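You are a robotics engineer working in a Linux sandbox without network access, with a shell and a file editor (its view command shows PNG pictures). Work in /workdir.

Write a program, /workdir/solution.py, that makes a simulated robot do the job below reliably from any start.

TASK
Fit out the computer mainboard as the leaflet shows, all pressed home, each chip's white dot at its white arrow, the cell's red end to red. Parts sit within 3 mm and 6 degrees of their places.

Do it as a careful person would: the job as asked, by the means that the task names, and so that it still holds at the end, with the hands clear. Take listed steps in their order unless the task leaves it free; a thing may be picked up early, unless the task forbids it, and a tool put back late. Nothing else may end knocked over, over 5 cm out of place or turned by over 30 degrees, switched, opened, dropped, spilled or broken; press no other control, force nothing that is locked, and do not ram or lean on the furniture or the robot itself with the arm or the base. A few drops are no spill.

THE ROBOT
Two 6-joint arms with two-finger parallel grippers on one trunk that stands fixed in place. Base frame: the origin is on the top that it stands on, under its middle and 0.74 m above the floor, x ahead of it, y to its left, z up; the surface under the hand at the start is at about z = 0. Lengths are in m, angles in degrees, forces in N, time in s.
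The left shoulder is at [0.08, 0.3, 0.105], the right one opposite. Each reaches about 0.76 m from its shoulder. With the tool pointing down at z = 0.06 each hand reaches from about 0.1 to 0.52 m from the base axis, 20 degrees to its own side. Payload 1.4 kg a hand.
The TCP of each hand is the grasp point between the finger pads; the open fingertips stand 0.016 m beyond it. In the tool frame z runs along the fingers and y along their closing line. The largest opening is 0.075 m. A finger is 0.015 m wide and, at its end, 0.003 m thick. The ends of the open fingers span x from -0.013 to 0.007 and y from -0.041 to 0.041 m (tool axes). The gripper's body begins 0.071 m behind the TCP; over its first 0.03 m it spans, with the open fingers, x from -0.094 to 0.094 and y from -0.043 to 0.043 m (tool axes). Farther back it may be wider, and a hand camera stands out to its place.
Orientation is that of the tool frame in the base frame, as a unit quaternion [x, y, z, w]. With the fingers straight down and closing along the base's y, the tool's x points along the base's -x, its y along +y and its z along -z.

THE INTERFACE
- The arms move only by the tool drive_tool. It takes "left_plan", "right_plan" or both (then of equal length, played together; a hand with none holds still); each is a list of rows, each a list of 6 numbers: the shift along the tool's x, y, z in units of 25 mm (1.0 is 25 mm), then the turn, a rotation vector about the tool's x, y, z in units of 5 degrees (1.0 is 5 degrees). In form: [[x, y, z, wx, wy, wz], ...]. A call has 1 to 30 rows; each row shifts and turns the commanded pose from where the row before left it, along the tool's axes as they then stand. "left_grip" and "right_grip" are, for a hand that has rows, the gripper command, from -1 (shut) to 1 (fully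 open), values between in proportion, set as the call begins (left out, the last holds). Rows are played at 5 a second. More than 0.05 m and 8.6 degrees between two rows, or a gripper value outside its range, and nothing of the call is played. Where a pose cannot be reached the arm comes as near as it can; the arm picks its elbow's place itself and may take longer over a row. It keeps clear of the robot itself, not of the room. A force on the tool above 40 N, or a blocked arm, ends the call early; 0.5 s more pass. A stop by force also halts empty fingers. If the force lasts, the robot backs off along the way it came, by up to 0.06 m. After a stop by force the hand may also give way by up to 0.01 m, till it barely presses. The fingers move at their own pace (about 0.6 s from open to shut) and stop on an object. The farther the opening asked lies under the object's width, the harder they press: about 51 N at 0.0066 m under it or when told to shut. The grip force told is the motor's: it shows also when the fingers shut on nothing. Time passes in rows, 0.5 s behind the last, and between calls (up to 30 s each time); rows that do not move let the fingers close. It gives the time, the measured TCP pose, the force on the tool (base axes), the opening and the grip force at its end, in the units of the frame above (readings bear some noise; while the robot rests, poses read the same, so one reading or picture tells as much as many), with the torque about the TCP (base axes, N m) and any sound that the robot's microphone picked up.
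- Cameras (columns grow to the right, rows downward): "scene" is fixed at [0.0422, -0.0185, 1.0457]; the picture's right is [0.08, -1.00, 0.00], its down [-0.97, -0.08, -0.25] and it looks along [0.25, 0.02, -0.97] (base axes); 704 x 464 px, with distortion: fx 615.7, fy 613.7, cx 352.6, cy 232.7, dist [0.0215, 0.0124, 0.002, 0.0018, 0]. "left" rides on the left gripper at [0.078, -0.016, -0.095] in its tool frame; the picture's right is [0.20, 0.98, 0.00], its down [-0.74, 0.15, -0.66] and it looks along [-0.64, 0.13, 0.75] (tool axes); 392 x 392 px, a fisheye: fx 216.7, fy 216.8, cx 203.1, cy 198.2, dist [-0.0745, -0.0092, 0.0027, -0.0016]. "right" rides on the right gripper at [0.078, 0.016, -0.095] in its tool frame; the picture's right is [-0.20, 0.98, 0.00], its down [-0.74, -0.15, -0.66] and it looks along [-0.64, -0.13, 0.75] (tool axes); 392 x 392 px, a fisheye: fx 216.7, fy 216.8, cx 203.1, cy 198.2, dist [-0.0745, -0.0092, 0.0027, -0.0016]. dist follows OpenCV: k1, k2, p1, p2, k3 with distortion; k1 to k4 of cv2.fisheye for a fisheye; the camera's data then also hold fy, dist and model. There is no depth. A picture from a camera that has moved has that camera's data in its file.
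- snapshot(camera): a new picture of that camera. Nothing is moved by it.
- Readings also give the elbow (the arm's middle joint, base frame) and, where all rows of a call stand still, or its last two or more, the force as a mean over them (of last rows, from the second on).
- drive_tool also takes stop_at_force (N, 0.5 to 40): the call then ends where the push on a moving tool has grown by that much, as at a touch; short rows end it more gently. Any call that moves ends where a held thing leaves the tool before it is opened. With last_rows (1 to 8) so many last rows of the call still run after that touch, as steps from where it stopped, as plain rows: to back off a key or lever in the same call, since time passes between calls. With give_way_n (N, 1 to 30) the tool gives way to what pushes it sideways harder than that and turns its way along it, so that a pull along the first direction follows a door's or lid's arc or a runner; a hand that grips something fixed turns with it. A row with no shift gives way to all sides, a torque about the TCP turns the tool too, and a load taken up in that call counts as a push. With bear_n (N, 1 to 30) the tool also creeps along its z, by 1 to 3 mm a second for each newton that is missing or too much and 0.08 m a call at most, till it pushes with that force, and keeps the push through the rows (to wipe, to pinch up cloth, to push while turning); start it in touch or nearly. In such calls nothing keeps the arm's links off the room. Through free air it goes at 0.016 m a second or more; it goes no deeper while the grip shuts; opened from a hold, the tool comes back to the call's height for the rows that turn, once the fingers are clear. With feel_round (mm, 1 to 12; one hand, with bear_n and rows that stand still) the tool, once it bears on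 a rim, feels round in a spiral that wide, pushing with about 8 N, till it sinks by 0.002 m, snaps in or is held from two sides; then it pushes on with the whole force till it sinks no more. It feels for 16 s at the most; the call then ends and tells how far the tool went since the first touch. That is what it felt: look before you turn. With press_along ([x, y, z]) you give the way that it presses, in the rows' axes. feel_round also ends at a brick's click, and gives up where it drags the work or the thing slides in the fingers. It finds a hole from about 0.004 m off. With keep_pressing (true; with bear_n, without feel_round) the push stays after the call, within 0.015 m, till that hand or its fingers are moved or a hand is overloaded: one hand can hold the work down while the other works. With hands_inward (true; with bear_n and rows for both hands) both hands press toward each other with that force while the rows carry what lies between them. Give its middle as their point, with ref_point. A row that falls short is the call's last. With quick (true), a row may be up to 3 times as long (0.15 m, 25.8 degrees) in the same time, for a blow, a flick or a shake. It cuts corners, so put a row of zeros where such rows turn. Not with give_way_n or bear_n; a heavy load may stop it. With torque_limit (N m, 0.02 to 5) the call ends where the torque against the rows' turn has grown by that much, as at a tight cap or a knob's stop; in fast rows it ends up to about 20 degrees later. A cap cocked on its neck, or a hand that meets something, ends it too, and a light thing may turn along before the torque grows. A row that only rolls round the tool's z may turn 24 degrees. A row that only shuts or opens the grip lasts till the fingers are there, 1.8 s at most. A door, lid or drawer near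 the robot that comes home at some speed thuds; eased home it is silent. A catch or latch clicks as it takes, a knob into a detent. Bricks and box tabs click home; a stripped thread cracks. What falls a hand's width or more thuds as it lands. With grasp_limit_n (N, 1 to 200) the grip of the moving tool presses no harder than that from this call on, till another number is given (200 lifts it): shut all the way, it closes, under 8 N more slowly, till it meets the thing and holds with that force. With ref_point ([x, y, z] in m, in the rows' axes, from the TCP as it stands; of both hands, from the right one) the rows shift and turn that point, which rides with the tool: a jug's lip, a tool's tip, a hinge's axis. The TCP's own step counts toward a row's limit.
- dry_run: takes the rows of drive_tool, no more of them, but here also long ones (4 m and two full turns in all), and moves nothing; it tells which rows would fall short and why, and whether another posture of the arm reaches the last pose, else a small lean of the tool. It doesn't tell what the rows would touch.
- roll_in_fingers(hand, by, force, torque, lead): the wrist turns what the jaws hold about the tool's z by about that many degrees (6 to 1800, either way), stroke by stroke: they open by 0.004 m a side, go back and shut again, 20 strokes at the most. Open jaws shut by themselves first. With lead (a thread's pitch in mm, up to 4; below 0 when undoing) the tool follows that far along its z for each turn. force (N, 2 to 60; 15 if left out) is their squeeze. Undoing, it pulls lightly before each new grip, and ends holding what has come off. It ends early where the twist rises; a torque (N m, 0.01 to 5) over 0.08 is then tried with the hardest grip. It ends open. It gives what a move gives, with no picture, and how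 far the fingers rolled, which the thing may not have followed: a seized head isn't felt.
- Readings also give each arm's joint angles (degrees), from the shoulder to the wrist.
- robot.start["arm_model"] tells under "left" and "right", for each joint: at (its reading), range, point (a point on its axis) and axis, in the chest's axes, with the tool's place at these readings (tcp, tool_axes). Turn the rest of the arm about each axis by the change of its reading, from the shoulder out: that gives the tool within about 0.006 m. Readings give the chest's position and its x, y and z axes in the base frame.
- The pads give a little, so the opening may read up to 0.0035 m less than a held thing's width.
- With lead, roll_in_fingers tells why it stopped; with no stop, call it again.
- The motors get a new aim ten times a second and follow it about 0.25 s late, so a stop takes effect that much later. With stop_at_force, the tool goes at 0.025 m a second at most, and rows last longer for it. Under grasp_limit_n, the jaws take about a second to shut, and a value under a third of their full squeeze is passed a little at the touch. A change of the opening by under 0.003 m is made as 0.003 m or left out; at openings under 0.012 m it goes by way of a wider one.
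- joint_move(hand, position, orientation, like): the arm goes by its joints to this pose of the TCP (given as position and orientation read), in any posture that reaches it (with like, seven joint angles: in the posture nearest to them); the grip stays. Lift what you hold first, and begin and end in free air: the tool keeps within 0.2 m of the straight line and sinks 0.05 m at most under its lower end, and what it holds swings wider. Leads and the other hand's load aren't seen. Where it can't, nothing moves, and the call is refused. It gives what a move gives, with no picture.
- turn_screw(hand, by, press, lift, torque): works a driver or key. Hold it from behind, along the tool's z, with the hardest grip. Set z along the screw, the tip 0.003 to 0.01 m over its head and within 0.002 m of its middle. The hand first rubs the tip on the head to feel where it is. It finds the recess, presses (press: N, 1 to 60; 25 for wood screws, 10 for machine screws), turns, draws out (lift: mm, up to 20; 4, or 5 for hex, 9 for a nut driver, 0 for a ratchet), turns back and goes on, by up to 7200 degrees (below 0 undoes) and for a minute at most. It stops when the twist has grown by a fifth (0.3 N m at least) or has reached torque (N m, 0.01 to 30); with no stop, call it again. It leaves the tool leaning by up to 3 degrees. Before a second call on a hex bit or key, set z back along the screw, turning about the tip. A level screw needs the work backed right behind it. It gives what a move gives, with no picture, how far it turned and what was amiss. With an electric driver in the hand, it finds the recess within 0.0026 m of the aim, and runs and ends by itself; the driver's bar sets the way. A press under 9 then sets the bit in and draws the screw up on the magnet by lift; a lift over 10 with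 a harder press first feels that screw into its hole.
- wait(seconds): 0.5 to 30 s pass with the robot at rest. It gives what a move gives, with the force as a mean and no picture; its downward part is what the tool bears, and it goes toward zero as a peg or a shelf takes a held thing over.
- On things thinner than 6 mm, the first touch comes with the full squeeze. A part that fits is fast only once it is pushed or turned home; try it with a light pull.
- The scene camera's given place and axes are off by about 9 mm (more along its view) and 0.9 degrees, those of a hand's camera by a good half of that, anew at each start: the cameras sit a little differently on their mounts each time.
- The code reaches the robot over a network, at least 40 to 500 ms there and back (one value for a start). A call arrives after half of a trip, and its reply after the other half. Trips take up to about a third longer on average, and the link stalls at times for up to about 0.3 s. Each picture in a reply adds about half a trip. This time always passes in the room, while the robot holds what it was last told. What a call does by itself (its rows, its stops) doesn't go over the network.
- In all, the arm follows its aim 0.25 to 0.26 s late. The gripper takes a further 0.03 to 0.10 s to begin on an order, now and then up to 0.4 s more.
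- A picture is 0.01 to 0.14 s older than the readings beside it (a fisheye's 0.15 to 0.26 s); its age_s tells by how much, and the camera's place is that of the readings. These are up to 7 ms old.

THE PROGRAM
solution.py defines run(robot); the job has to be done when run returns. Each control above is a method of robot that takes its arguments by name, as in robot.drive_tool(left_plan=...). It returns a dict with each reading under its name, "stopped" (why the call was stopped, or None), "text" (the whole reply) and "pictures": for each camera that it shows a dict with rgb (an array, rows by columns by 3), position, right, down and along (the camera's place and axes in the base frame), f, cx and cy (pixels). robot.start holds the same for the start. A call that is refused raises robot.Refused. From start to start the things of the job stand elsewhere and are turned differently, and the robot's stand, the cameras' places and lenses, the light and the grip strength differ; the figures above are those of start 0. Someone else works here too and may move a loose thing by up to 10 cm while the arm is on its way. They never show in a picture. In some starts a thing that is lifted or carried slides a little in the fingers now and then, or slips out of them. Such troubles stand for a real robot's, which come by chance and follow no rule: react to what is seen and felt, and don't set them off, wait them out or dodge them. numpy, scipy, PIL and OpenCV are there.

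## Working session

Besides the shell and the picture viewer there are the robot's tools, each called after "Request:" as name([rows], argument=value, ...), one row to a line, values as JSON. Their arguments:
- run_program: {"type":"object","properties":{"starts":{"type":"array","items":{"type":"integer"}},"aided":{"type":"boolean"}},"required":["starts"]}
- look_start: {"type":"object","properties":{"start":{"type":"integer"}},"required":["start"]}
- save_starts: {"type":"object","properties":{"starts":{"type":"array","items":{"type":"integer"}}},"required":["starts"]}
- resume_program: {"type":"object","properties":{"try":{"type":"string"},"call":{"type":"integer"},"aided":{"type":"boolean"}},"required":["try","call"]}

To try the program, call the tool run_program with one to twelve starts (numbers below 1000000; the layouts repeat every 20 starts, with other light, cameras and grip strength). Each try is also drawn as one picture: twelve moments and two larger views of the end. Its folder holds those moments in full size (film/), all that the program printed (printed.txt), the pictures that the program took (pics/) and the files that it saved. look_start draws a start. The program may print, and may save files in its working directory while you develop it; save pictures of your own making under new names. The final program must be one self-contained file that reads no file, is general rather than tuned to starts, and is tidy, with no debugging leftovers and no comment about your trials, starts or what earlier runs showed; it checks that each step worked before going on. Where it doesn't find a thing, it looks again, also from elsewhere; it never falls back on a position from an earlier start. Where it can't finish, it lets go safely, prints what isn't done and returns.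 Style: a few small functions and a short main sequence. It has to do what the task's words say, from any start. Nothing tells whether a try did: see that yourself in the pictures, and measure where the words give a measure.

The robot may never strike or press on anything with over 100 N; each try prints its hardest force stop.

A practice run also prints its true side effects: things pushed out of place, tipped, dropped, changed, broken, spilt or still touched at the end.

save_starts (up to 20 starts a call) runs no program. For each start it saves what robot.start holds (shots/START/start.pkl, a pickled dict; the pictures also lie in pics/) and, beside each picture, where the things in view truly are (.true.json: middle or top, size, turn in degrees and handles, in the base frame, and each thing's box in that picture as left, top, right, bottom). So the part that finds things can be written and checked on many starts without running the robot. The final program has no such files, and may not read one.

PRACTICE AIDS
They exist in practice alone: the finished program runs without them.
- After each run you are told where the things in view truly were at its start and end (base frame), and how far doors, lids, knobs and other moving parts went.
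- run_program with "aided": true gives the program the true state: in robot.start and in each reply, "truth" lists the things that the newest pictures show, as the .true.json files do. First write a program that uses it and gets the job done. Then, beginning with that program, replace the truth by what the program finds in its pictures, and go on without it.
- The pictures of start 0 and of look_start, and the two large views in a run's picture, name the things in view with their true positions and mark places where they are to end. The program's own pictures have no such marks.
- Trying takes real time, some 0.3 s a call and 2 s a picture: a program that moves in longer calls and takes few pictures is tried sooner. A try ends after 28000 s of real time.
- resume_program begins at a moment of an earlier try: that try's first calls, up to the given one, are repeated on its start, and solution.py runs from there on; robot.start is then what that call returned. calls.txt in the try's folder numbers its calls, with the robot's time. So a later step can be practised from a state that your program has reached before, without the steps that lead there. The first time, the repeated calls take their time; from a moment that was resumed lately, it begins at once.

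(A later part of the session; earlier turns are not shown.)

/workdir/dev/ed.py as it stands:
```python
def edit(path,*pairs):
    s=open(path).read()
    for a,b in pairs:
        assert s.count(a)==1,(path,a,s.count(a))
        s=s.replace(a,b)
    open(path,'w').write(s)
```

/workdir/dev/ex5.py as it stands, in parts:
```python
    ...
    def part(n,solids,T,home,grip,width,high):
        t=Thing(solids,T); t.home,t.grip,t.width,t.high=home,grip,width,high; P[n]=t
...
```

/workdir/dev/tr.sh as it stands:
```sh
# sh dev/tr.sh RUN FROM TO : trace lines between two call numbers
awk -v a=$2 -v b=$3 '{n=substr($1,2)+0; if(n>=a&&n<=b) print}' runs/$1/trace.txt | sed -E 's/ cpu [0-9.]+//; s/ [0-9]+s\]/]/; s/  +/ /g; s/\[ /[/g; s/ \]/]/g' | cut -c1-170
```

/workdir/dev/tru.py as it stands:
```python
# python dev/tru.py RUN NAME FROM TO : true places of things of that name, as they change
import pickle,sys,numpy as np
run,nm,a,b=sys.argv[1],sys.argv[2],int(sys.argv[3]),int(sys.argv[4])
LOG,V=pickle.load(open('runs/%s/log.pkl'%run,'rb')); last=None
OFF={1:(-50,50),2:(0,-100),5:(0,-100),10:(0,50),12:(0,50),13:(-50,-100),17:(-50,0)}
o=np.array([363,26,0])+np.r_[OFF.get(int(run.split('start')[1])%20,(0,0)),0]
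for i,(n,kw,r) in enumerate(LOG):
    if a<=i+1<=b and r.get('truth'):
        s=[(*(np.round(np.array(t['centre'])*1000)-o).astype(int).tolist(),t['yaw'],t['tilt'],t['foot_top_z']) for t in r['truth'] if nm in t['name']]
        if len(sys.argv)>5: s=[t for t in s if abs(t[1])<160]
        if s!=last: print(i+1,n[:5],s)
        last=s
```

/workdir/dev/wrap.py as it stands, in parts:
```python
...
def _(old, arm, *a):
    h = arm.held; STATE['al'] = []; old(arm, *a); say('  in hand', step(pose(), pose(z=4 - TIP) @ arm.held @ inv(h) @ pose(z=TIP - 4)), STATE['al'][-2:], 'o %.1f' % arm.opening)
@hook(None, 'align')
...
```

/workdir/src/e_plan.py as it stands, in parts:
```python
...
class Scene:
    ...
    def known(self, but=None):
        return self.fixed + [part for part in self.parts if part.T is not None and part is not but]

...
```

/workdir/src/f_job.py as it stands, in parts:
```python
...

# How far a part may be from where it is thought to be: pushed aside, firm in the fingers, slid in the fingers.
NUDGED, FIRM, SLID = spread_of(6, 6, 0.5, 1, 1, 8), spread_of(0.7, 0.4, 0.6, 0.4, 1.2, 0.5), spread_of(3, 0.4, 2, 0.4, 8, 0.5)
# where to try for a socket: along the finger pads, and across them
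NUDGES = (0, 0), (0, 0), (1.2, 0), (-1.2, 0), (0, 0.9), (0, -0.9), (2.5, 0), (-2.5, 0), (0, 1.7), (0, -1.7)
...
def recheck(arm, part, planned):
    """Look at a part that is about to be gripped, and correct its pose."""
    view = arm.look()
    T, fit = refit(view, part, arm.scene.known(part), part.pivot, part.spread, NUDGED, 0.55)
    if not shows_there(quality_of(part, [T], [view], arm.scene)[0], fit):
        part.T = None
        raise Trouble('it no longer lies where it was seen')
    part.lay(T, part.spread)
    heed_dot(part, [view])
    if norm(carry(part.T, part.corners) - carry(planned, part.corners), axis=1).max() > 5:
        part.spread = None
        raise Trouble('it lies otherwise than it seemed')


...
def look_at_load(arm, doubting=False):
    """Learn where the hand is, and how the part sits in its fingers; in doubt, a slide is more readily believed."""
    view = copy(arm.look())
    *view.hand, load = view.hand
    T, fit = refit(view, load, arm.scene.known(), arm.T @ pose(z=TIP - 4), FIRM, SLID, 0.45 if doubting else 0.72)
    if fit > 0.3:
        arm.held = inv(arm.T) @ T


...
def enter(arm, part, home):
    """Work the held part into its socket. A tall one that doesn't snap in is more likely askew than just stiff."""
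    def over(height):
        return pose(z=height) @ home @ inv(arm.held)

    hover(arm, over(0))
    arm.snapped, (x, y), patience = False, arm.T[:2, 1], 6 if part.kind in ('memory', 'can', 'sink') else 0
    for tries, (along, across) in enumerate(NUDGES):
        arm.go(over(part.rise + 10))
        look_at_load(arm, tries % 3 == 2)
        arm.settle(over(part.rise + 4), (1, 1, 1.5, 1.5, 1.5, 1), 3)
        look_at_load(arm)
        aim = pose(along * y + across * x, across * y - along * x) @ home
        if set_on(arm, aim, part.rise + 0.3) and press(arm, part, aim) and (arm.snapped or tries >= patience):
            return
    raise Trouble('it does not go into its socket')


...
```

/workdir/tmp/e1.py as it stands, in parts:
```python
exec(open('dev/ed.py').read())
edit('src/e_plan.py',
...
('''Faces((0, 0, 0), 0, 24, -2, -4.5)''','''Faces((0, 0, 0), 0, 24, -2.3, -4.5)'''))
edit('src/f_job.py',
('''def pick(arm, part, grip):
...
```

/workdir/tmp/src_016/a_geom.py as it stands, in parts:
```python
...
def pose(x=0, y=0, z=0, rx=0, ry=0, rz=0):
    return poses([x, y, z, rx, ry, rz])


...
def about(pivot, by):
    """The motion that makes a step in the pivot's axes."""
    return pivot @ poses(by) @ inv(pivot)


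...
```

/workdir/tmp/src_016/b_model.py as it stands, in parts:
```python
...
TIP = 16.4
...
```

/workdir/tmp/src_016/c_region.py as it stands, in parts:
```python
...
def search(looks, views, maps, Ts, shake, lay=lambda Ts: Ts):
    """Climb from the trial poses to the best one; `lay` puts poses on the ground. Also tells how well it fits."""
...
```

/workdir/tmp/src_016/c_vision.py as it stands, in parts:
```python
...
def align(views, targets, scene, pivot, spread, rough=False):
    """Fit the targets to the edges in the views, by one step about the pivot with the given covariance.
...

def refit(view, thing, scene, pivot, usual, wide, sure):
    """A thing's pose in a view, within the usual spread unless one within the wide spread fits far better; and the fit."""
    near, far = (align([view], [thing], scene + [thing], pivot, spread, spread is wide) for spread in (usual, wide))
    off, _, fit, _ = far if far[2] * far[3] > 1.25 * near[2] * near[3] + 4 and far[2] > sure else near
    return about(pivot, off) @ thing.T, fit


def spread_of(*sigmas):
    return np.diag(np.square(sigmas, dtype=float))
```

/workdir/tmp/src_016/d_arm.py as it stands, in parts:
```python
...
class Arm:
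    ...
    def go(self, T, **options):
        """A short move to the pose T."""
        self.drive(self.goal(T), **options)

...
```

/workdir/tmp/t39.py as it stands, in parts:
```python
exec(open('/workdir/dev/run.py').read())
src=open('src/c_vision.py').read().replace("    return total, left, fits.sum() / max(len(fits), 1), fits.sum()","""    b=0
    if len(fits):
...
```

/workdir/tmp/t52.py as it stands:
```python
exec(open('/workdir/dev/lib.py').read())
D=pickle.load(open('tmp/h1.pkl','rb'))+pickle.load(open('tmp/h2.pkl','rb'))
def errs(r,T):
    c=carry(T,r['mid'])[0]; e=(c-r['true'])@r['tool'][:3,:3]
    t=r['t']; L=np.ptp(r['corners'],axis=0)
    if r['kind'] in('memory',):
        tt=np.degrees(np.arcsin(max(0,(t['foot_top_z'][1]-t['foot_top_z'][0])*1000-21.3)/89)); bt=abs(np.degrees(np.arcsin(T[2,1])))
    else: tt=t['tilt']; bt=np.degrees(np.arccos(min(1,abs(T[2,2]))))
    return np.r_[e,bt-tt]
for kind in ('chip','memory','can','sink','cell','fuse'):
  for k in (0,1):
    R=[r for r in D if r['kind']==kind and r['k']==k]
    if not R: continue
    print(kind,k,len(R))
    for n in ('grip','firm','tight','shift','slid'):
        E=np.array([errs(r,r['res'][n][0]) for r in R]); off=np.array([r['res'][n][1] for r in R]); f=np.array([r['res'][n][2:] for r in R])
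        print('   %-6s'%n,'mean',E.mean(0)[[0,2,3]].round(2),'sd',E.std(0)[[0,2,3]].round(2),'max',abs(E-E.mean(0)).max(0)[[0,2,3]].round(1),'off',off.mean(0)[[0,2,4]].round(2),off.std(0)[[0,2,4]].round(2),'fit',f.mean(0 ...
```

```bash
cd /workdir && cat >> tmp/t52.py <<'E'
print('---')
for r in D:
    e={n:errs(r,r['res'][n][0])[[0,2,3]] for n in r['res']}; near,far,sh=r['res']['firm'],r['res']['slid'],r['res']['shift']
    if r['kind'] in('cell','fuse'):
        for n in e: e[n][2]=0
    acc=far[2]*far[3]>1.25*near[2]*near[3]+4 and far[2]>0.72
    bad=(abs(e['firm'])>[1.8,2.2,2.5]).any()
    if (acc and r['kind']!='memory') or bad:
        print('ACC' if acc else '   ','BAD' if bad else '   ',r['run'][:3]+r['run'][9:],r['call'],r['k'],r['name'][:9],'firm',e['firm'].round(1),'%.2f/%d'%near[2:],'shift',e['shift'].round(1),'%.2f/%d'%sh[2:],'slid',e['slid'].round(1),far[1][[0,4]].round(1),'%.2f/%d'%far[2:])
E
python tmp/t52.py | sed -n '/^---/,$p' | sed -E 's/  +/ /g; s/\[ /[/g' | cut -c1-190
```

```text
---
ACC 01540 339 0 left port firm [0.3 0.2 -1. ] 0.61/18 shift [-0.4 0.5 -1.5] 0.91/21 slid [0.2 -0.3 -1.5] [-0.9 -0. ] 1.00/25
ACC 01540 603 0 modulator firm [-0.6 -0.5 2.4] 0.68/258 shift [-0.6 0. 1. ] 0.76/280 slid [-1.6 2.1 -0.3] [-2.1 1.1] 0.88/319
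 BAD 01542 596 0 heat sink firm [3.5 0.3 -0.1] 0.35/203 shift [4.7 0.1 -0.1] 0.48/215 slid [4.7 0.1 0. ] [2.1 -0.5] 0.48/215
 BAD 01542 598 1 heat sink firm [2.3 -0.4 -0.8] 0.46/219 shift [6.2 -0.2 -0.8] 0.39/215 slid [1.8 0.2 1.5] [-0.9 2.5] 0.55/224
 BAD 01542 790 1 heat sink firm [1.8 -0.2 0.3] 0.50/199 shift [3.7 -0.1 0.4] 0.40/196 slid [1.7 -0.4 0.4] [-0.5 0.1] 0.51/200
 BAD 01543 539 0 modulator firm [-1.1 0.3 -49.2] 0.75/126 shift [-1.1 0.5 -48.5] 0.74/121 slid [-1.8 1.4 -49.3] [-1.6 -0.9] 0.76/122
 BAD 01543 592 0 modulator firm [-0.9 0.9 -2.6] 0.98/213 shift [-1. 1. -2.6] 0.98/213 slid [-1.3 1.3 -2.7] [-0.8 -0.5] 0.98/212
 BAD 01547 373 1 memory mo firm [-0.2 2.5 0.1] 0.51/23 shift [-0.5 2.5 0. ] 0.62/22 slid [-0.4 2.4 1. ] [-0.6 1. ] 0.65/23
 BAD 01547 527 1 modulator firm [0.7 -0. -2.8] 0.55/183 shift [-0.2 0.8 -1.7] 0.56/187 slid [0.3 0.3 -2.7] [-1.7 1.2] 0.55/182
 BAD 01547 554 0 heat sink firm [-3.3 1.5 -130.5] 0.18/56 shift [-3.2 1.4 -130.7] 0.18/54 slid [-1. 2.7 -126.5] [2.3 -4.2] 0.22/84
ACC BAD 01547 584 0 heat sink firm [1.6 0.1 -24.6] 0.23/11 shift [-0.1 0.1 -24.6] 0.76/53 slid [0.5 -0.8 -23. ] [-1.4 1.7] 0.72/52
ACC 01547 646 1 heat sink firm [0.8 1.1 -0.8] 0.62/258 shift [-0.2 1.2 -0.7] 0.77/260 slid [-0.6 1.3 -0.6] [-1.4 -0.1] 0.79/261
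 BAD 01548 278 0 right por firm [-0.8 1.2 -3.5] 1.00/24 shift [-0.8 1.3 -3.7] 1.00/24 slid [-1.1 1.6 -3.1] [-0.7 -0.7] 1.00/24
 BAD 01548 280 1 right por firm [-0.4 0.6 -3.9] 0.77/18 shift [-0.5 0.7 -3.9] 0.77/18 slid [-1.3 0.5 -0.4] [-1. -3.6] 0.69/21
ACC BAD 01548 348 0 memory mo firm [2.2 1.2 0. ] 0.45/29 shift [0.2 1.2 0.1] 0.79/38 slid [0.5 0.4 0.8] [-1.8 0.9] 0.80/37
 BAD 01548 624 0 heat sink firm [-0.2 -0.6 8.5] 0.38/11 shift [-0.2 -0.6 8.6] 0.38/11 slid [-0.9 -1.1 8.6] [-0.7 0. ] 0.38/11
ACC 01762 136 0 clock cry firm [0.6 0.4 -0.3] 0.55/11 shift [1.7 0.5 -0.3] 0.52/16 slid [1.6 0.5 0.6] [1.2 -2.1] 0.76/17
 BAD 01762 175 0 clock cry firm [-0.8 2.4 -0.6] 0.74/12 shift [2.2 2.9 -0.6] 0.35/9 slid [-1. 2.1 -0.4] [-0.9 -0.9] 0.86/14
ACC 01762 252 1 clock cry firm [-0. 1.1 -0.8] 0.50/9 shift [-1.4 1. -0.8] 0.84/17 slid [-0.8 0.3 5.4] [-0.3 -6.6] 0.84/21
 BAD 01780 126 1 clock cry firm [-0.2 -0.1 -2.9] 1.00/16 shift [-0.4 0. -2.9] 1.00/16 slid [-0. -0.3 -1.9] [-0.3 1.3] 1.00/16
 BAD 01780 282 0 right por firm [-0.1 -0.3 -6.9] 0.92/21 shift [-0. -0.4 -6.8] 0.87/20 slid [0.1 -0.4 -6.5] [0.5 0.7] 1.00/23
 BAD 01780 284 1 right por firm [-0. -0. -5.7] 1.00/20 shift [0.1 -0.1 -5.8] 1.00/20 slid [0.1 -0.1 -5.8] [0.4 -0.1] 1.00/20
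 BAD 01781 634 0 heat sink firm [0.7 2.3 -2.5] 0.38/173 shift [-1.3 2.3 -2.2] 0.46/180 slid [-0.3 0.7 -2.5] [-1.2 -0.4] 0.49/185
 BAD 01781 637 1 heat sink firm [0.4 3.2 -1.6] 0.47/169 shift [-1.8 3.1 -1.7] 0.47/180 slid [-0.2 3.4 4.1] [-0.4 -6.2] 0.40/146
 BAD 01782 131 0 clock cry firm [1.9 1.1 -0.1] 0.32/9 shift [2.8 0.9 -0.1] 0.47/17 slid [1.5 1. 7.8] [1.3 -9.5] 0.70/19
 BAD 01782 135 1 clock cry firm [2.1 1.2 0.2] 0.52/14 shift [2.7 0.8 0.2] 0.46/17 slid [2.1 1.3 2. ] [1.2 -2. ] 0.47/18
ACC 01790 674 0 cell firm [-0.4 0.7 0. ] 0.67/30 shift [-0.6 0.7 0. ] 0.77/34 slid [-1.1 1.4 0. ] [-0.7 -0.8] 0.84/38
ACC 01793 538 0 cell firm [0.4 0.4 0. ] 0.56/25 shift [-0. 0.6 0. ] 0.72/32 slid [-0.5 1.5 0. ] [-1.1 -2.5] 0.79/34
 BAD 01793 648 0 heat sink firm [1.9 0.6 -0.7] 0.52/235 shift [4.8 0.7 -0.6] 0.55/239 slid [4.8 0.6 -0.4] [2.9 -0.9] 0.57/238
ACC 01794 309 0 left port firm [0.7 -0.4 -0.6] 0.75/19 shift [0.1 -0.2 -0.9] 0.85/21 slid [0.1 -0.4 -0.4] [-1.2 0.5] 0.96/24
ACC 01796 582 0 heat sink firm [-0.5 1. -0.9] 0.69/46 shift [-0.7 1.2 -0.9] 0.70/46 slid [-0.3 0.8 -0.7] [-0.2 -2. ] 0.79/81
ACC 01796 586 1 heat sink firm [-0.8 0.4 0.7] 0.65/46 shift [-1. 0.6 0.8] 0.65/46 slid [-0.6 0.3 -0.7] [-0.2 -1.8] 0.78/81
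 BAD 01797 544 0 modulator firm [-2.4 1.5 -1.2] 0.61/89 shift [-2.6 1.6 -0.3] 0.57/81 slid [-1.7 0.7 -1.5] [0.9 1.2] 0.69/92
 BAD 01797 575 0 modulator firm [0.5 -3. 2.3] 0.20/10 shift [1.2 -3. 2.2] 0.22/15 slid [1.5 -2.4 -0.2] [1. -2.4] 0.43/17
ACC 01554 472 0 cell firm [-1.3 0. 0. ] 0.67/29 shift [-2.1 0.5 0. ] 0.87/49 slid [-1.7 0.1 0. ] [-1.8 -1. ] 0.86/37
 BAD 01641 521 1 cell firm [-0.5 2.3 0. ] 0.53/23 shift [-1.8 2.5 0. ] 0.59/25 slid [-1.5 2. 0. ] [-1.4 -1.7] 0.59/25
ACC BAD 01651 318 0 memory mo firm [1.9 0.5 0.1] 0.39/20 shift [0.3 0.5 0. ] 0.67/27 slid [0.3 0.2 1.3] [-1.8 1.4] 0.77/28
ACC BAD 01651 374 0 memory mo firm [2. -0. -1.] 0.52/32 shift [0.7 -0. -1.1] 0.74/34 slid [0.8 -0. -0.2] [-1.4 0.9] 0.73/34
 BAD 01651 402 0 memory mo firm [2.1 0.1 0.1] 0.37/25 shift [0.8 0.1 0. ] 0.61/33 slid [0.6 -0.2 0.8] [-1.6 0.8] 0.69/33
 BAD 01651 404 1 memory mo firm [2. 0.5 -0.4] 0.24/18 shift [0.6 0.4 -0.4] 0.47/23 slid [0.3 -0. -0.1] [-1.8 -0.3] 0.56/24
 BAD 01651 642 1 heat sink firm [4.6 2.7 -1.9] 0.82/301 shift [5.8 2.6 -1.5] 0.68/297 slid [4. 3.4 -1.6] [-0.4 -0.8] 0.82/301
ACC 01655 263 0 left port firm [-0.3 -0.6 -1. ] 0.75/19 shift [-0.2 -0.6 -0.8] 0.75/19 slid [-0.9 -0.6 1.1] [-0.6 2.3] 0.95/23
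 BAD 01663 587 0 modulator firm [-0.7 0. -50.9] 0.74/129 shift [-0.9 0.2 -49.8] 0.61/110 slid [-1.7 1.3 -51.6] [-2.1 -1.9] 0.75/130
ACC 01665 283 0 sound chi firm [1.1 -1. -1.8] 0.56/10 shift [0.6 -0.9 -1.8] 0.67/12 slid [0.1 -0.6 0.6] [-1.6 2.5] 0.82/14
 BAD 01665 630 0 heat sink firm [-3.5 0.1 -0.2] 0.51/282 shift [-1.7 0.2 -0.2] 0.52/294 slid [1.1 0.1 -0.2] [4.5 -0.2] 0.67/307
 BAD 01665 631 1 heat sink firm [-3.5 0.1 -0.2] 0.50/280 shift [-1.8 0.2 -0.2] 0.54/295 slid [1.1 -0. -0.2] [4.5 -0.4] 0.62/303
 BAD 01667 352 0 memory mo firm [1.9 1.5 -0.4] 0.30/23 shift [0.3 1.6 -0.2] 0.58/33 slid [-0.3 2.1 0.6] [-2.5 -1.4] 0.58/33
 BAD 01667 747 0 heat sink firm [0.7 1.2 5.3] 0.25/4 shift [0.6 1.2 5.4] 0.25/4 slid [0.8 0.9 5. ] [0. 0.4] 0.19/3
 BAD 01667 782 0 heat sink firm [0.9 0.7 -3.8] 0.00/0 shift [0.8 0.7 -3.8] 0.00/0 slid [0.8 0.7 -3.9] [-0.1 -0.1] 0.00/0
 BAD 01668 659 0 heat sink firm [-0.4 0. -2.9] 0.00/0 shift [-0.4 0. -2.9] 0.00/0 slid [-0.5 0. -3. ] [-0.1 -0.1] 0.00/0
 BAD 01672 499 0 cell firm [-4.3 -3.3 0. ] 0.60/37 shift [-4.4 -3.1 0. ] 0.60/37 slid [-5.1 -3.5 0. ] [-1. -0.8] 0.71/23
 BAD 01677 574 0 modulator firm [-1.9 -0.5 2. ] 0.19/36 shift [-2. -0.5 2.1] 0.19/36 slid [-1.4 -0.1 -1.1] [0.2 -3.3] 0.52/39
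```

```bash
cd /workdir && cat > tmp/t53.py <<'E'
exec(open('tmp/t52.py').read().split("for kind in")[0])
def choose(r,chain):
    best=r['res']['firm']; nm='firm'
    for n,sure,fac,add in chain:
        c=r['res'][n]
        if c[2]*c[3]>fac*best[2]*best[3]+add and c[2]>sure: best,nm=c,n
    return best,nm
rules={'now':[('slid',.72,1.25,4)],'s55':[('shift',.55,1.25,4),('slid',.72,1.25,4)],'s55b':[('shift',.55,1.25,4),('slid',.72,1.4,6)],'s6':[('shift',.6,1.15,3),('slid',.72,1.4,6)],'s72':[('shift',.72,1.25,4),('slid',.72,1.4,6)]}
for kind in ('chip','memory','can','sink','cell','fuse'):
    R=[r for r in D if r['kind']==kind]
    print(kind,len(R))
    for n,ch in rules.items():
        C=[choose(r,ch) for r in R]; E=np.array([errs(r,c[0][0]) for r,c in zip(R,C)]); rot=np.array([c[0][1][4] for c in C])
        print('   %-5s'%n,'x mean %.2f sd %.2f n>1.5: %d'%(E[:,0].mean(),E[:,0].std(),(abs(E[:,0])>1.5).sum()),' rot>1.5: %d'%(abs(rot)>1.5).sum(),'shift',sum(c[1]=='shift' for c in C),'slid',sum(c[1]=='slid' for c in C))
E
python tmp/t53.py; sh dev/tr.sh 017_start96 268 312 | cut -c1-150;  python dev/tru.py 017_start96 'port chip' 270 312 | cut -c1-170 | head -20
```

```text
chip 582
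   now   x mean -0.11 sd 0.39 n>1.5: 3  rot>1.5: 4 shift 0 slid 6
   s55   x mean -0.11 sd 0.39 n>1.5: 3  rot>1.5: 3 shift 2 slid 4
   s55b  x mean -0.11 sd 0.39 n>1.5: 2  rot>1.5: 0 shift 2 slid 0
   s6    x mean -0.11 sd 0.39 n>1.5: 2  rot>1.5: 0 shift 7 slid 0
   s72   x mean -0.11 sd 0.39 n>1.5: 2  rot>1.5: 0 shift 2 slid 0
memory 290
   now   x mean 0.36 sd 0.55 n>1.5: 7  rot>1.5: 9 shift 0 slid 28
   s55   x mean 0.30 sd 0.51 n>1.5: 5  rot>1.5: 4 shift 44 slid 5
   s55b  x mean 0.31 sd 0.50 n>1.5: 5  rot>1.5: 1 shift 45 slid 1
   s6    x mean 0.31 sd 0.51 n>1.5: 6  rot>1.5: 0 shift 49 slid 2
   s72   x mean 0.35 sd 0.54 n>1.5: 7  rot>1.5: 3 shift 26 slid 7
can 89
   now   x mean -0.35 sd 0.61 n>1.5: 4  rot>1.5: 13 shift 0 slid 1
   s55   x mean -0.35 sd 0.61 n>1.5: 4  rot>1.5: 13 shift 0 slid 1
   s55b  x mean -0.35 sd 0.61 n>1.5: 4  rot>1.5: 13 shift 0 slid 1
   s6    x mean -0.34 sd 0.59 n>1.5: 3  rot>1.5: 13 shift 1 slid 0
   s72   x mean -0.35 sd 0.61 n>1.5: 4  rot>1.5: 13 shift 0 slid 1
sink 83
   now   x mean 0.13 sd 1.16 n>1.5: 11  rot>1.5: 3 shift 0 slid 4
   s55   x mean 0.16 sd 1.14 n>1.5: 11  rot>1.5: 2 shift 6 slid 3
   s55b  x mean 0.17 sd 1.14 n>1.5: 11  rot>1.5: 2 shift 6 slid 2
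   s6    x mean 0.12 sd 1.15 n>1.5: 11  rot>1.5: 2 shift 11 slid 2
   s72   x mean 0.17 sd 1.16 n>1.5: 11  rot>1.5: 2 shift 2 slid 2
cell 72
   now   x mean -0.65 sd 0.66 n>1.5: 4  rot>1.5: 1 shift 0 slid 3
   s55   x mean -0.65 sd 0.67 n>1.5: 4  rot>1.5: 0 shift 2 slid 1
   s55b  x mean -0.64 sd 0.67 n>1.5: 4  rot>1.5: 0 shift 2 slid 0
   s6    x mean -0.65 sd 0.68 n>1.5: 5  rot>1.5: 0 shift 4 slid 0
   s72   x mean -0.65 sd 0.67 n>1.5: 4  rot>1.5: 1 shift 1 slid 1
fuse 74
   now   x mean 0.41 sd 0.53 n>1.5: 2  rot>1.5: 0 shift 0 slid 0
   s55   x mean 0.41 sd 0.53 n>1.5: 2  rot>1.5: 0 shift 0 slid 0
   s55b  x mean 0.41 sd 0.53 n>1.5: 2  rot>1.5: 0 shift 0 slid 0
   s6    x mean 0.41 sd 0.53 n>1.5: 2  rot>1.5: 0 shift 0 slid 0
   s72   x mean 0.41 sd 0.53 n>1.5: 2  rot>1.5: 0 shift 0 slid 0
[268] settle n=6 [0. -0.42 -0.75 0.12 0. -0.12]
[269] set_on True n=7 [0.1 -0.4 2.73 0.04 -0.08 -0.13]
[270] press [-0.56 -0.86 0.22 -0.29 0.09 -0.16] F [0.2 -0.3 7.2] o 14.9
[271] press [-1.25 -1.38 -1.15 -0.2 0.33 -0.13] F [-0.3 0.8 15.] o 14.9
[272] TEXT heard: snap
[272] press [-1.12 -1.3 -3.04 -0.03 0.32 -0.16] F [-0. 0.9 22.4] o 14.9
[273] press [-0.38 -0.54 -0.28 0.04 -0.08 -0.18] F [2.4 -0.7 2.7] o 14.9
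[276] look 47 l [-50. 28. 75.] corr [0.1 -0.1 -0.1 -0. -0.1 0.1] fit 0.85 
[276] quality right port chip [-0.06]
[276] ===== left port chip
[277] PLAN left port chip left from (100.0 320.3 28.8 yaw -0 tilt 0) to (-48.0 108.0 37.0 yaw -0 tilt 0) w 16 slant 0/0 yaw -90 tip -3.9
[279] look 48 l [99. 318. 76.] corr [-0.5 -0. -0.4 -0.1 0.1 -0.2] fit 0.75 
[279] recheck [0.27 0.47 -0. -0. 0. -0.12] ['1.00/34', '1.00/34'] q [0.59]
[281] look 49 l [100. 318. 59.] corr [-0. -0.2 -0. -0. -0.1 0.] fit 0.77 
[281] recheck [0.01 0.06 0. -0. 0. 0.03] ['1.00/34', '1.00/35'] q [0.64]
[282] settle n=1 [0.71 0.9 -1.04 0.03 0.07 0.06]
[283] settle n=1 [-0.51 0.74 0.18 0.04 0.23 0.1]
[285] picked o 14.9
[287] TEXT stopped in row 3 (left hand): the held thing left the tool; the commanded pose is now the measured one
[288] TROUBLE it slipped out of the fingers
[288] ===== left port chip
[290] look 50 l [-48. 95. 115.] corr [0.3 -0.1 0.6 -0. -0. 0.] fit 0.77 
[292] look 51 l [-39. 99. 116.] corr [-0.4 -0.2 -0. 0. 0.1 -0.] fit 0.71 
[294] look 52 l [-37. 112. 114.] corr [-0.3 0.3 -0.2 0. -0. -0.] fit 0.77 
[294] lying left port chip (-49.3 104.3 40.3 yaw -175 tilt 110) q -0.05
[294] measured q -0.28 0.29/25 (-50.6 102.6 45.8 yaw 1 tilt 1)
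[294] measured q -0.08 0.47/6 (-50.8 104.7 40.3 yaw -176 tilt 110)
[294] measured q -0.13 0.38/18 (-48.9 106.5 36.4 yaw -179 tilt 1)
[294] measured q -0.10 0.08/3 (-52.2 104.4 40.1 yaw -177 tilt 90)
[294] measured q -0.14 0.48/10 (-51.0 105.3 36.6 yaw 178 tilt 178)
[294] measured q -0.08 0.00/0 (-56.7 107.6 40.1 yaw 178 tilt 90)
[294] measured q -0.10 0.88/58 (-48.2 106.2 36.4 yaw -0 tilt 1)
[294] measured q -0.11 0.92/61 (-48.2 106.2 36.8 yaw -0 tilt 2)
[294] measured q -0.25 0.11/9 (-48.1 102.0 36.4 yaw -0 tilt 1)
[294] measured q -0.12 0.42/26 (-48.3 109.7 36.8 yaw -1 tilt 2)
[294] inspect True 0.42/26 (-48.2 106.2 36.8 yaw -0 tilt 2)
[296] PLAN left port chip left from (-48.2 106.4 40.8 yaw -0 tilt 2) to (-48.0 108.0 37.0 yaw -0 tilt 0) w 16 slant 2/0 yaw -90 tip -3.9
[298] look 53 l [-47. 109. 89.] corr [-0.4 0.1 0.4 0.2 0.1 0.2] fit 0.78 
[298] recheck [-0.16 0.5 -0. 0. 0. -0.28] ['0.84/24', '1.00/27'] q [-0.07]
[300] look 54 l [-48. 106. 71.] corr [0.1 -0.1 -0.2 0. -0. -0.] fit 0.79 
[300] recheck [-0.17 0.07 -0. 0. -0. -0.34] ['0.76/20', '0.76/20'] q [-0.04]
[301] settle n=1 [-0.02 0.72 0.25 0.15 0.15 -0.14]
[302] settle n=1 [-0.52 -0.24 -0.21 0.08 -0.1 -0.13]
[304] picked o 14.9
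[307] look 55 l [-48. 107. 65.] corr [0.1 -0.4 -0.1 -0.1 0.1 -0.] fit 0.78 
[307] in hand [-0.3 0.13 -0.15 0. 0.25 0.09] ['1.00/17', '1.00/17'] o 14.9
[308] settle n=1 [-0.61 0.54 0.77 0.11 0.26 0.17]
[309] look 56 l [-49. 109. 58.] corr [-0.3 0.2 0. 0. -0.1 -0.1] fit 0.77 
[309] in hand [-0.01 0.02 -0. 0. 0.05 0.03] ['0.88/18', '0.66/19'] o 14.9
[312] settle n=3 [-0.13 -0.16 -1.14 0.42 0.06 0.04]
270 drive [(100, 320, 24, -90.0, 0, [0.02, 0.028]), (-48, 30, 34, -90.0, 1, [0.03, 0.039])]
271 drive [(100, 320, 24, -90.0, 0, [0.02, 0.028]), (-48, 30, 34, -90.0, 1, [0.03, 0.038])]
272 drive [(100, 320, 24, -90.0, 0, [0.02, 0.028]), (-48, 30, 33, -90.0, 0, [0.029, 0.037])]
273 drive [(100, 320, 24, -90.0, 0, [0.02, 0.028]), (-48, 30, 33, -90.0, 0, [0.029, 0.038])]
274 drive [(100, 320, 24, -90.0, 0, [0.02, 0.028]), (-48, 30, 33, -90.0, 0, [0.029, 0.037])]
285 drive [(100, 320, 53, -90.0, 1, [0.049, 0.057]), (-48, 30, 33, -90.0, 0, [0.029, 0.037])]
286 drive [(-48, 106, 63, -90.0, 0, [0.059, 0.067]), (-48, 30, 33, -90.0, 0, [0.029, 0.037])]
287 drive [(-48, 106, 35, -91.0, 2, [0.03, 0.04]), (-48, 30, 33, -90.0, 0, [0.029, 0.037])]
303 drive [(-49, 106, 36, -92.0, 2, [0.031, 0.041]), (-48, 30, 33, -90.0, 0, [0.029, 0.037])]
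304 drive [(-49, 106, 68, -92.0, 2, [0.063, 0.073]), (-48, 30, 33, -90.0, 0, [0.029, 0.037])]
305 drive [(-48, 107, 68, -91.0, 0, [0.064, 0.072]), (-48, 30, 33, -90.0, 0, [0.029, 0.037])]
306 drive [(-48, 107, 48, -91.0, 0, [0.044, 0.053]), (-48, 30, 33, -90.0, 0, [0.029, 0.037])]
308 drive [(-49, 108, 41, -90.0, 0, [0.037, 0.045]), (-48, 30, 33, -90.0, 0, [0.029, 0.037])]
310 drive [(-48, 108, 36, -90.0, 1, [0.031, 0.04]), (-48, 30, 33, -90.0, 0, [0.029, 0.037])]
```

```bash
cd /workdir && sed -i "s/^rules=.*/rules={'now':[('slid',.72,1.25,4)],'a':[('shift',.55,1.3,5),('slid',.72,1.3,5)],'b':[('shift',.55,1.25,4),('slid',.72,1.4,6)],'c':[('shift',.5,1.25,4),('slid',.72,1.5,4)],'d':[('shift',.55,1.25,4),('slid',.8,1.25,4)]}/" tmp/t53.py && python tmp/t53.py; sh dev/tr.sh 017_start98 505 575 | cut -c1-150 | grep -v 'look [0-9]' | head -70;  python dev/tru.py 017_start98 'fuse' 505 590 | cut -c1-170 | head -40
```

```text
chip 582
   now   x mean -0.11 sd 0.39 n>1.5: 3  rot>1.5: 4 shift 0 slid 6
   a     x mean -0.11 sd 0.39 n>1.5: 3  rot>1.5: 1 shift 1 slid 2
   b     x mean -0.11 sd 0.39 n>1.5: 2  rot>1.5: 0 shift 2 slid 0
   c     x mean -0.11 sd 0.39 n>1.5: 2  rot>1.5: 0 shift 2 slid 0
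   d     x mean -0.11 sd 0.39 n>1.5: 2  rot>1.5: 2 shift 2 slid 3
memory 290
   now   x mean 0.36 sd 0.55 n>1.5: 7  rot>1.5: 9 shift 0 slid 28
   a     x mean 0.32 sd 0.54 n>1.5: 6  rot>1.5: 5 shift 28 slid 9
   b     x mean 0.31 sd 0.50 n>1.5: 5  rot>1.5: 1 shift 45 slid 1
   c     x mean 0.31 sd 0.50 n>1.5: 5  rot>1.5: 2 shift 46 slid 2
   d     x mean 0.31 sd 0.50 n>1.5: 5  rot>1.5: 2 shift 44 slid 3
can 89
   now   x mean -0.35 sd 0.61 n>1.5: 4  rot>1.5: 13 shift 0 slid 1
   a     x mean -0.35 sd 0.61 n>1.5: 4  rot>1.5: 13 shift 0 slid 1
   b     x mean -0.35 sd 0.61 n>1.5: 4  rot>1.5: 13 shift 0 slid 1
   c     x mean -0.35 sd 0.61 n>1.5: 4  rot>1.5: 13 shift 0 slid 1
   d     x mean -0.35 sd 0.61 n>1.5: 4  rot>1.5: 13 shift 0 slid 1
sink 83
   now   x mean 0.13 sd 1.16 n>1.5: 11  rot>1.5: 3 shift 0 slid 4
   a     x mean 0.15 sd 1.15 n>1.5: 11  rot>1.5: 2 shift 5 slid 2
   b     x mean 0.17 sd 1.14 n>1.5: 11  rot>1.5: 2 shift 6 slid 2
   c     x mean 0.17 sd 1.14 n>1.5: 11  rot>1.5: 2 shift 6 slid 2
   d     x mean 0.17 sd 1.14 n>1.5: 11  rot>1.5: 0 shift 6 slid 0
cell 72
   now   x mean -0.65 sd 0.66 n>1.5: 4  rot>1.5: 1 shift 0 slid 3
   a     x mean -0.66 sd 0.67 n>1.5: 4  rot>1.5: 1 shift 1 slid 2
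   b     x mean -0.64 sd 0.67 n>1.5: 4  rot>1.5: 0 shift 2 slid 0
   c     x mean -0.64 sd 0.67 n>1.5: 4  rot>1.5: 0 shift 2 slid 0
   d     x mean -0.65 sd 0.67 n>1.5: 4  rot>1.5: 0 shift 2 slid 1
fuse 74
   now   x mean 0.41 sd 0.53 n>1.5: 2  rot>1.5: 0 shift 0 slid 0
   a     x mean 0.41 sd 0.53 n>1.5: 2  rot>1.5: 0 shift 0 slid 0
   b     x mean 0.41 sd 0.53 n>1.5: 2  rot>1.5: 0 shift 0 slid 0
   c     x mean 0.41 sd 0.53 n>1.5: 2  rot>1.5: 0 shift 0 slid 0
   d     x mean 0.41 sd 0.53 n>1.5: 2  rot>1.5: 0 shift 0 slid 0
[505] in hand [-0. 0. 0. -0. -0. -0.] ['0.18/6', '0.28/9'] o 5.1
[506] settle n=1 [-0.13 0.97 0.89 0.04 -0.16 0.4]
[507] in hand [-0. 0. 0. -0. -0. -0.] ['0.24/8', '0.34/12'] o 5.1
[519] settle n=12 [-0.42 0.84 1.19 0.18 -0.16 0.19]
[520] set_on True n=13 [-0.38 1.11 4.76 0.43 -0.24 0.2]
[521] press [-0.71 1.42 3.25 0.51 -0.16 0.17] F [-0.9 -1.4 15.8] o 5.1
[522] press [-1.25 1.52 -0.9 0.18 0.33 0.21] F [-0.8 -0.8 22.4] o 5.2
[523] press [-2.62 -0.21 -6.79 -0.55 0.89 0.04] F [-1.8 -0.8 28.7] o 5.2
[524] press [-2.74 -0.32 -7.79 -0.55 0.89 0.12] F [-0.4 -0.5 35.4] o 5.2
[525] press [-0.41 0.9 1.89 0.18 -0.16 0.14] F [0.1 0.8 5.2] o 5.2
[526] in hand [-0. 0. 0. -0. -0. -0.] ['0.19/6', '0.18/10'] o 5.2
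[528] TROUBLE top press
[531] settle n=1 [0.2 -0.5 -1.67 -0.2 -0.02 -0.04]
[532] set_on True n=2 [0.31 -0.49 2.92 -0.2 -0.02 -0.02]
[533] press [-0.18 -0.16 1.19 0.13 -0.02 -0.03] F [-1.9 -2.3 7.6] o 0.0
[534] press [-0.93 0.14 -0. 0.12 0.31 -0.01] F [0.3 0.7 16.9] o 0.0
[535] press [-0.83 0.52 -1.29 -0.04 0.47 0.07] F [-1.5 -2.2 23.2] o 0.0
[536] press [-2.05 -0.85 -3.53 -0.36 0.79 -0.04] F [-0. -0.2 29.1] o 0.0
[537] press [0.09 -1.32 2.33 -0.12 0.07 0.02] F [-4.8 -6.5 -0.5] o 0.0
[538] TROUBLE top press
[541] settle n=1 [-0.33 -0.14 -0.14 -0.34 0.19 0.02]
[542] set_on True n=2 [0.13 0.39 2.43 -0.18 0.03 0.06]
[543] press [-0.39 1.06 0.91 0.22 0.29 0.18] F [-0.4 0.6 10.4] o 0.0
[544] press [-0.6 1.8 -0.31 0.47 0.37 0.32] F [-0.8 -0.3 17.9] o 0.0
[545] press [-1.1 2. -1.8 0.38 0.61 0.22] F [-2.2 -2.1 24.3] o 0.0
[546] press [-2.28 0.27 -5.43 -0.19 1.01 0.19] F [-1. -0.1 29.6] o 0.0
[547] press [-0.04 0.52 2.22 0.31 0.38 0.34] F [1.2 1.7 4.] o 0.0
[549] TROUBLE it does not snap in
[549] ===== fuse
[558] lying fuse (-50.0 -21.7 41.2 yaw -180 tilt 102) q 0.25
[558] measured q 0.21 0.63/152 (-50.0 -21.9 40.8 yaw -1 tilt 1)
[558] measured q 0.21 0.73/166 (-49.9 -21.3 40.7 yaw -179 tilt 13)
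[558] measured q 0.21 0.72/152 (-49.9 -21.3 40.8 yaw -178 tilt 13)
[558] measured q 0.21 0.75/167 (-49.9 -21.3 40.7 yaw -179 tilt 13)
[558] measured q 0.21 0.73/166 (-49.9 -21.3 40.7 yaw -179 tilt 13)
[558] measured q 0.22 0.74/166 (-49.9 -21.3 40.7 yaw -179 tilt 13)
[558] measured q 0.21 0.63/152 (-50.0 -21.9 40.8 yaw -1 tilt 1)
[558] measured q 0.21 0.63/152 (-50.0 -21.9 40.8 yaw 179 tilt 1)
[558] measured q 0.21 0.75/164 (-49.9 -21.3 40.6 yaw -179 tilt 12)
[558] measured q 0.12 0.51/145 (-50.0 -15.1 41.9 yaw -179 tilt 13)
[558] measured q 0.16 0.52/142 (-49.9 -25.4 40.1 yaw -177 tilt 13)
[558] inspect True 0.52/142 (-49.9 -21.3 40.6 yaw -179 tilt 12)
[558] PLAN fuse right from (-49.9 -21.3 40.6 yaw -179 tilt 12) to (-50.0 -23.0 37.8 yaw 180 tilt 0) w 5 slant 12/0 yaw 90 tip -3.0
[561] recheck [0.31 -0.68 -0. -0. -0. -0.14] ['0.39/28', '0.42/31'] q [0.17]
[563] recheck [-0.08 -0.25 -0. 0. 0. 0.03] ['0.37/29', '0.58/18'] q [0.16]
[566] settle n=3 [-0.3 0.01 -0.19 0.18 -0.06 0.09]
[569] settle n=3 [-0.22 0.67 0.32 0.09 0.05 -0.07]
[571] picked o 4.9
[574] in hand [-0.44 -0.24 -0.24 0. 0.18 -0.08] ['0.40/20', '0.36/17'] o 4.9
[575] settle n=1 [0.52 -0.11 -0.85 -0.11 0.14 0.02]
505 snaps [(-50, -24, 51, -89.0, 31, [0.047, 0.055])]
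506 drive [(-50, -21, 45, -89.0, 30, [0.041, 0.05])]
508 drive [(-50, -20, 43, -89.0, 30, [0.038, 0.047])]
510 drive [(-50, -20, 43, -90.0, 30, [0.038, 0.047])]
515 drive [(-50, -20, 43, -89.0, 30, [0.038, 0.047])]
522 drive [(-50, -21, 40, -89.0, 35, [0.033, 0.047])]
536 drive [(-50, -21, 40, -89.0, 36, [0.033, 0.047])]
537 drive [(-50, -21, 40, -89.0, 35, [0.033, 0.047])]
544 drive [(-50, -21, 40, -89.0, 36, [0.033, 0.047])]
547 drive [(-50, -21, 40, -89.0, 35, [0.033, 0.047])]
570 drive [(-50, -21, 40, -89.0, 33, [0.033, 0.047])]
571 drive [(-50, -22, 71, -89.0, 33, [0.065, 0.078])]
572 drive [(-48, -24, 73, -90.0, 32, [0.068, 0.078])]
573 drive [(-48, -22, 53, -90.0, 32, [0.048, 0.058])]
575 drive [(-49, -23, 44, -90.0, 32, [0.039, 0.049])]
577 drive [(-49, -23, 41, -90.0, 32, [0.036, 0.047])]
578 drive [(-51, -23, 39, -90.0, 32, [0.034, 0.044])]
580 drive [(-51, -23, 39, -89.0, 32, [0.034, 0.044])]
581 drive [(-51, -22, 41, -89.0, 32, [0.036, 0.046])]
583 drive [(-50, -22, 42, -89.0, 32, [0.037, 0.047])]
585 drive [(-51, -22, 40, -90.0, 32, [0.035, 0.045])]
587 drive [(-51, -22, 40, -90.0, 32, [0.035, 0.046])]
588 drive [(-50, -22, 43, -90.0, 32, [0.037, 0.048])]
```

```bash
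cd /workdir && python - <<'E'
exec(open('dev/ed.py').read())
edit('src/c_vision.py',('''def refit(view, thing, scene, pivot, usual, wide, sure):
    """A thing's pose in a view, within the usual spread unless one within the wide spread fits far better; and the fit."""
    near, far = (align([view], [thing], scene + [thing], pivot, spread, spread is wide) for spread in (usual, wide))
    off, _, fit, _ = far if far[2] * far[3] > 1.25 * near[2] * near[3] + 4 and far[2] > sure else near
    return about(pivot, off) @ thing.T, fit
''','''def refit(view, thing, scene, pivot, usual, *wider):
    """A thing's pose in a view, and the fit: within the usual spread, unless one within a wider spread fits far better.

    Each wider spread comes with the least fit that it needs, and with the factor by which it has to be better.
    """
    off, _, fit, count = align([view], [thing], scene + [thing], pivot, usual)
    for spread, least, lead in wider:
        far_off, _, far_fit, far_count = align([view], [thing], scene + [thing], pivot, spread, True)
        if far_fit > least and far_fit * far_count > lead * (fit * count + 3.5):
            off, fit, count = far_off, far_fit, far_count
    return about(pivot, off) @ thing.T, fit
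'''))
edit('src/f_job.py',('''# How far a part may be from where it is thought to be: pushed aside, firm in the fingers, slid in the fingers.
NUDGED, FIRM, SLID = spread_of(6, 6, 0.5, 1, 1, 8), spread_of(0.7, 0.4, 0.6, 0.4, 1.2, 0.5), spread_of(3, 0.4, 2, 0.4, 8, 0.5)
''','''# How far a part may be from where it is thought to be: pushed aside; and firm, off centre or slid in the fingers.
NUDGED, FIRM = spread_of(6, 6, 0.5, 1, 1, 8), spread_of(0.7, 0.4, 0.6, 0.4, 1.2, 0.5)
OFF_CENTRE, SLID = spread_of(2, 0.4, 0.6, 0.4, 0.3, 0.5), spread_of(3, 0.4, 2, 0.4, 8, 0.5)
'''),('part.spread, NUDGED, 0.55)','part.spread, (NUDGED, 0.55, 1.25))'),
('''    T, fit = refit(view, load, arm.scene.known(), arm.T @ pose(z=TIP - 4), FIRM, SLID, 0.45 if doubting else 0.72)
''','''    slid = (SLID, 0.45, 1.25) if doubting else (SLID, 0.72, 1.45)
    T, fit = refit(view, load, arm.scene.known(), arm.T @ pose(z=TIP - 4), FIRM, (OFF_CENTRE, 0.55, 1.25), slid)
'''),
('''    arm.snapped, (x, y), patience = False, arm.T[:2, 1], 6 if part.kind in ('memory', 'can', 'sink') else 0
    for tries, (along, across) in enumerate(NUDGES):
        arm.go(over(part.rise + 10))
''','''    arm.snapped, gripped, (x, y) = False, arm.held, arm.T[:2, 1]
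    patience = 6 if part.kind in ('memory', 'can', 'sink') else 0
    for tries, (along, across) in enumerate(NUDGES):
        arm.go(over(part.rise + 10))
        if tries % 4 == 0:
            arm.held = gripped
'''))
E
sed -i "s/STATE\['al'\]\[-2:\], 'o %.1f'/STATE['al'][-3:], 'o %.1f'/" dev/wrap.py
sed -n '/^def dot_lead/,/^$/p' src/c_region.py; cat > tmp/t54.py <<'E'
import sys,re,glob,numpy as np
rows=[]
for d in sorted(sum([glob.glob('runs/'+a+'*') for a in sys.argv[1:]],[])):
    last={};tag=''
    for l in open(d+'/trace.txt'):
        m=re.search(r'===== (.*)',l)
        if m: tag=m.group(1)
        m=re.search(r'dot (.*) (-?[\d.]+)$',l.strip())
        if m: last.setdefault(m.group(1),[]).append((tag[:1] if tag=='survey' else '')+m.group(2))
    w={k:v for k,v in last.items() if any(not x.startswith('s') and abs(float(x))<6 for x in v)}
    if w: print(d[5:],w)
E
python tmp/t54.py 015 016 017 | cut -c1-400
```

```text
def dot_lead(chip, views):
    """How much more a chip's +y end than its other end shows a light dot and a dark notch, in percent."""
    length, marks = chip.high[0, 1], {1: [], -1: []}
    for view, end in product(views, marks):
        points = carry(chip.T, np.array([(x, end * (length - y), 0) for y in (5.7, 4.9, 4.1, 2, 1.5, 1)
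                                         for x in (-0.6, 0, 0.6, -3.8, -3, 3, 3.8)]))
        pixels, distance = view.project(points), norm(points[0] - view.T[:3, 3])
        if distance < 210 and view.shows(pixels).all() and cast(view.hand, view.T[:3, 3], view.rays(pixels))[0].min() > distance:
            light = 100 * shades(sample(view.rgb, pixels.reshape(6, 7, 2), cv2.INTER_CUBIC).clip(0))[..., 0]
            excess = light[:, :3].mean(1) - light[:, 3:].mean(1)
            marks[end].append(excess[:3].mean() - excess[3:].mean())
    return sum(end * sum(found) / (len(found) + 0.5) for end, found in marks.items())

015_start40 {'video chip': ['s0.1', '0.1', '3.7']}
015_start45 {'video chip': ['s-0.2', '0.5', '2.0']}
015_start47 {'video chip': ['s4.3', '4.5', '5.1']}
015_start48 {'video chip': ['s1.9', '2.6', '4.6']}
015_start52 {'video chip': ['s3.7', '4.8', '6.5']}
015_start54 {'video chip': ['s1.1', '4.7', '5.4']}
015_start58 {'video chip': ['s2.5', '3.1', '4.6']}
015_start59 {'video chip': ['s2.6', '5.3', '5.3']}
016_start41 {'video chip': ['s4.0', '5.8', '6.9']}
016_start49 {'video chip': ['s3.7', '4.5', '6.4']}
016_start51 {'video chip': ['s1.6', '2.8', '5.1']}
016_start55 {'video chip': ['s3.5', '4.1', '5.2']}
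016_start62 {'video chip': ['s3.5', '4.9', '7.4'], 'left port chip': ['s3.5', '0.7']}
016_start63 {'video chip': ['s4.3', '4.4', '4.0']}
016_start67 {'video chip': ['s-0.4', '0.5', '0.1']}
016_start68 {'video chip': ['s3.7', '5.2', '6.1']}
016_start72 {'video chip': ['s3.5', '3.2', '7.1']}
016_start77 {'video chip': ['s2.2', '4.4', '6.9']}
016_start79 {'video chip': ['s0.5', '1.9', '2.5']}
017_start80 {'video chip': ['s2.4', '3.3', '3.2']}
017_start82 {'video chip': ['s0.2', '0.9', '1.4']}
017_start84 {'video chip': ['s0.9', '4.0', '6.2']}
017_start90 {'video chip': ['s1.5', '2.6', '5.9']}
017_start94 {'video chip': ['s2.9', '4.2', '5.7']}
017_start96 {'video chip': ['s1.7', '3.5', '2.9']}
017_start97 {'video chip': ['s3.1', '5.5', '8.1']}
017_start98 {'video chip': ['s1.6', '1.1', '2.9']}
```

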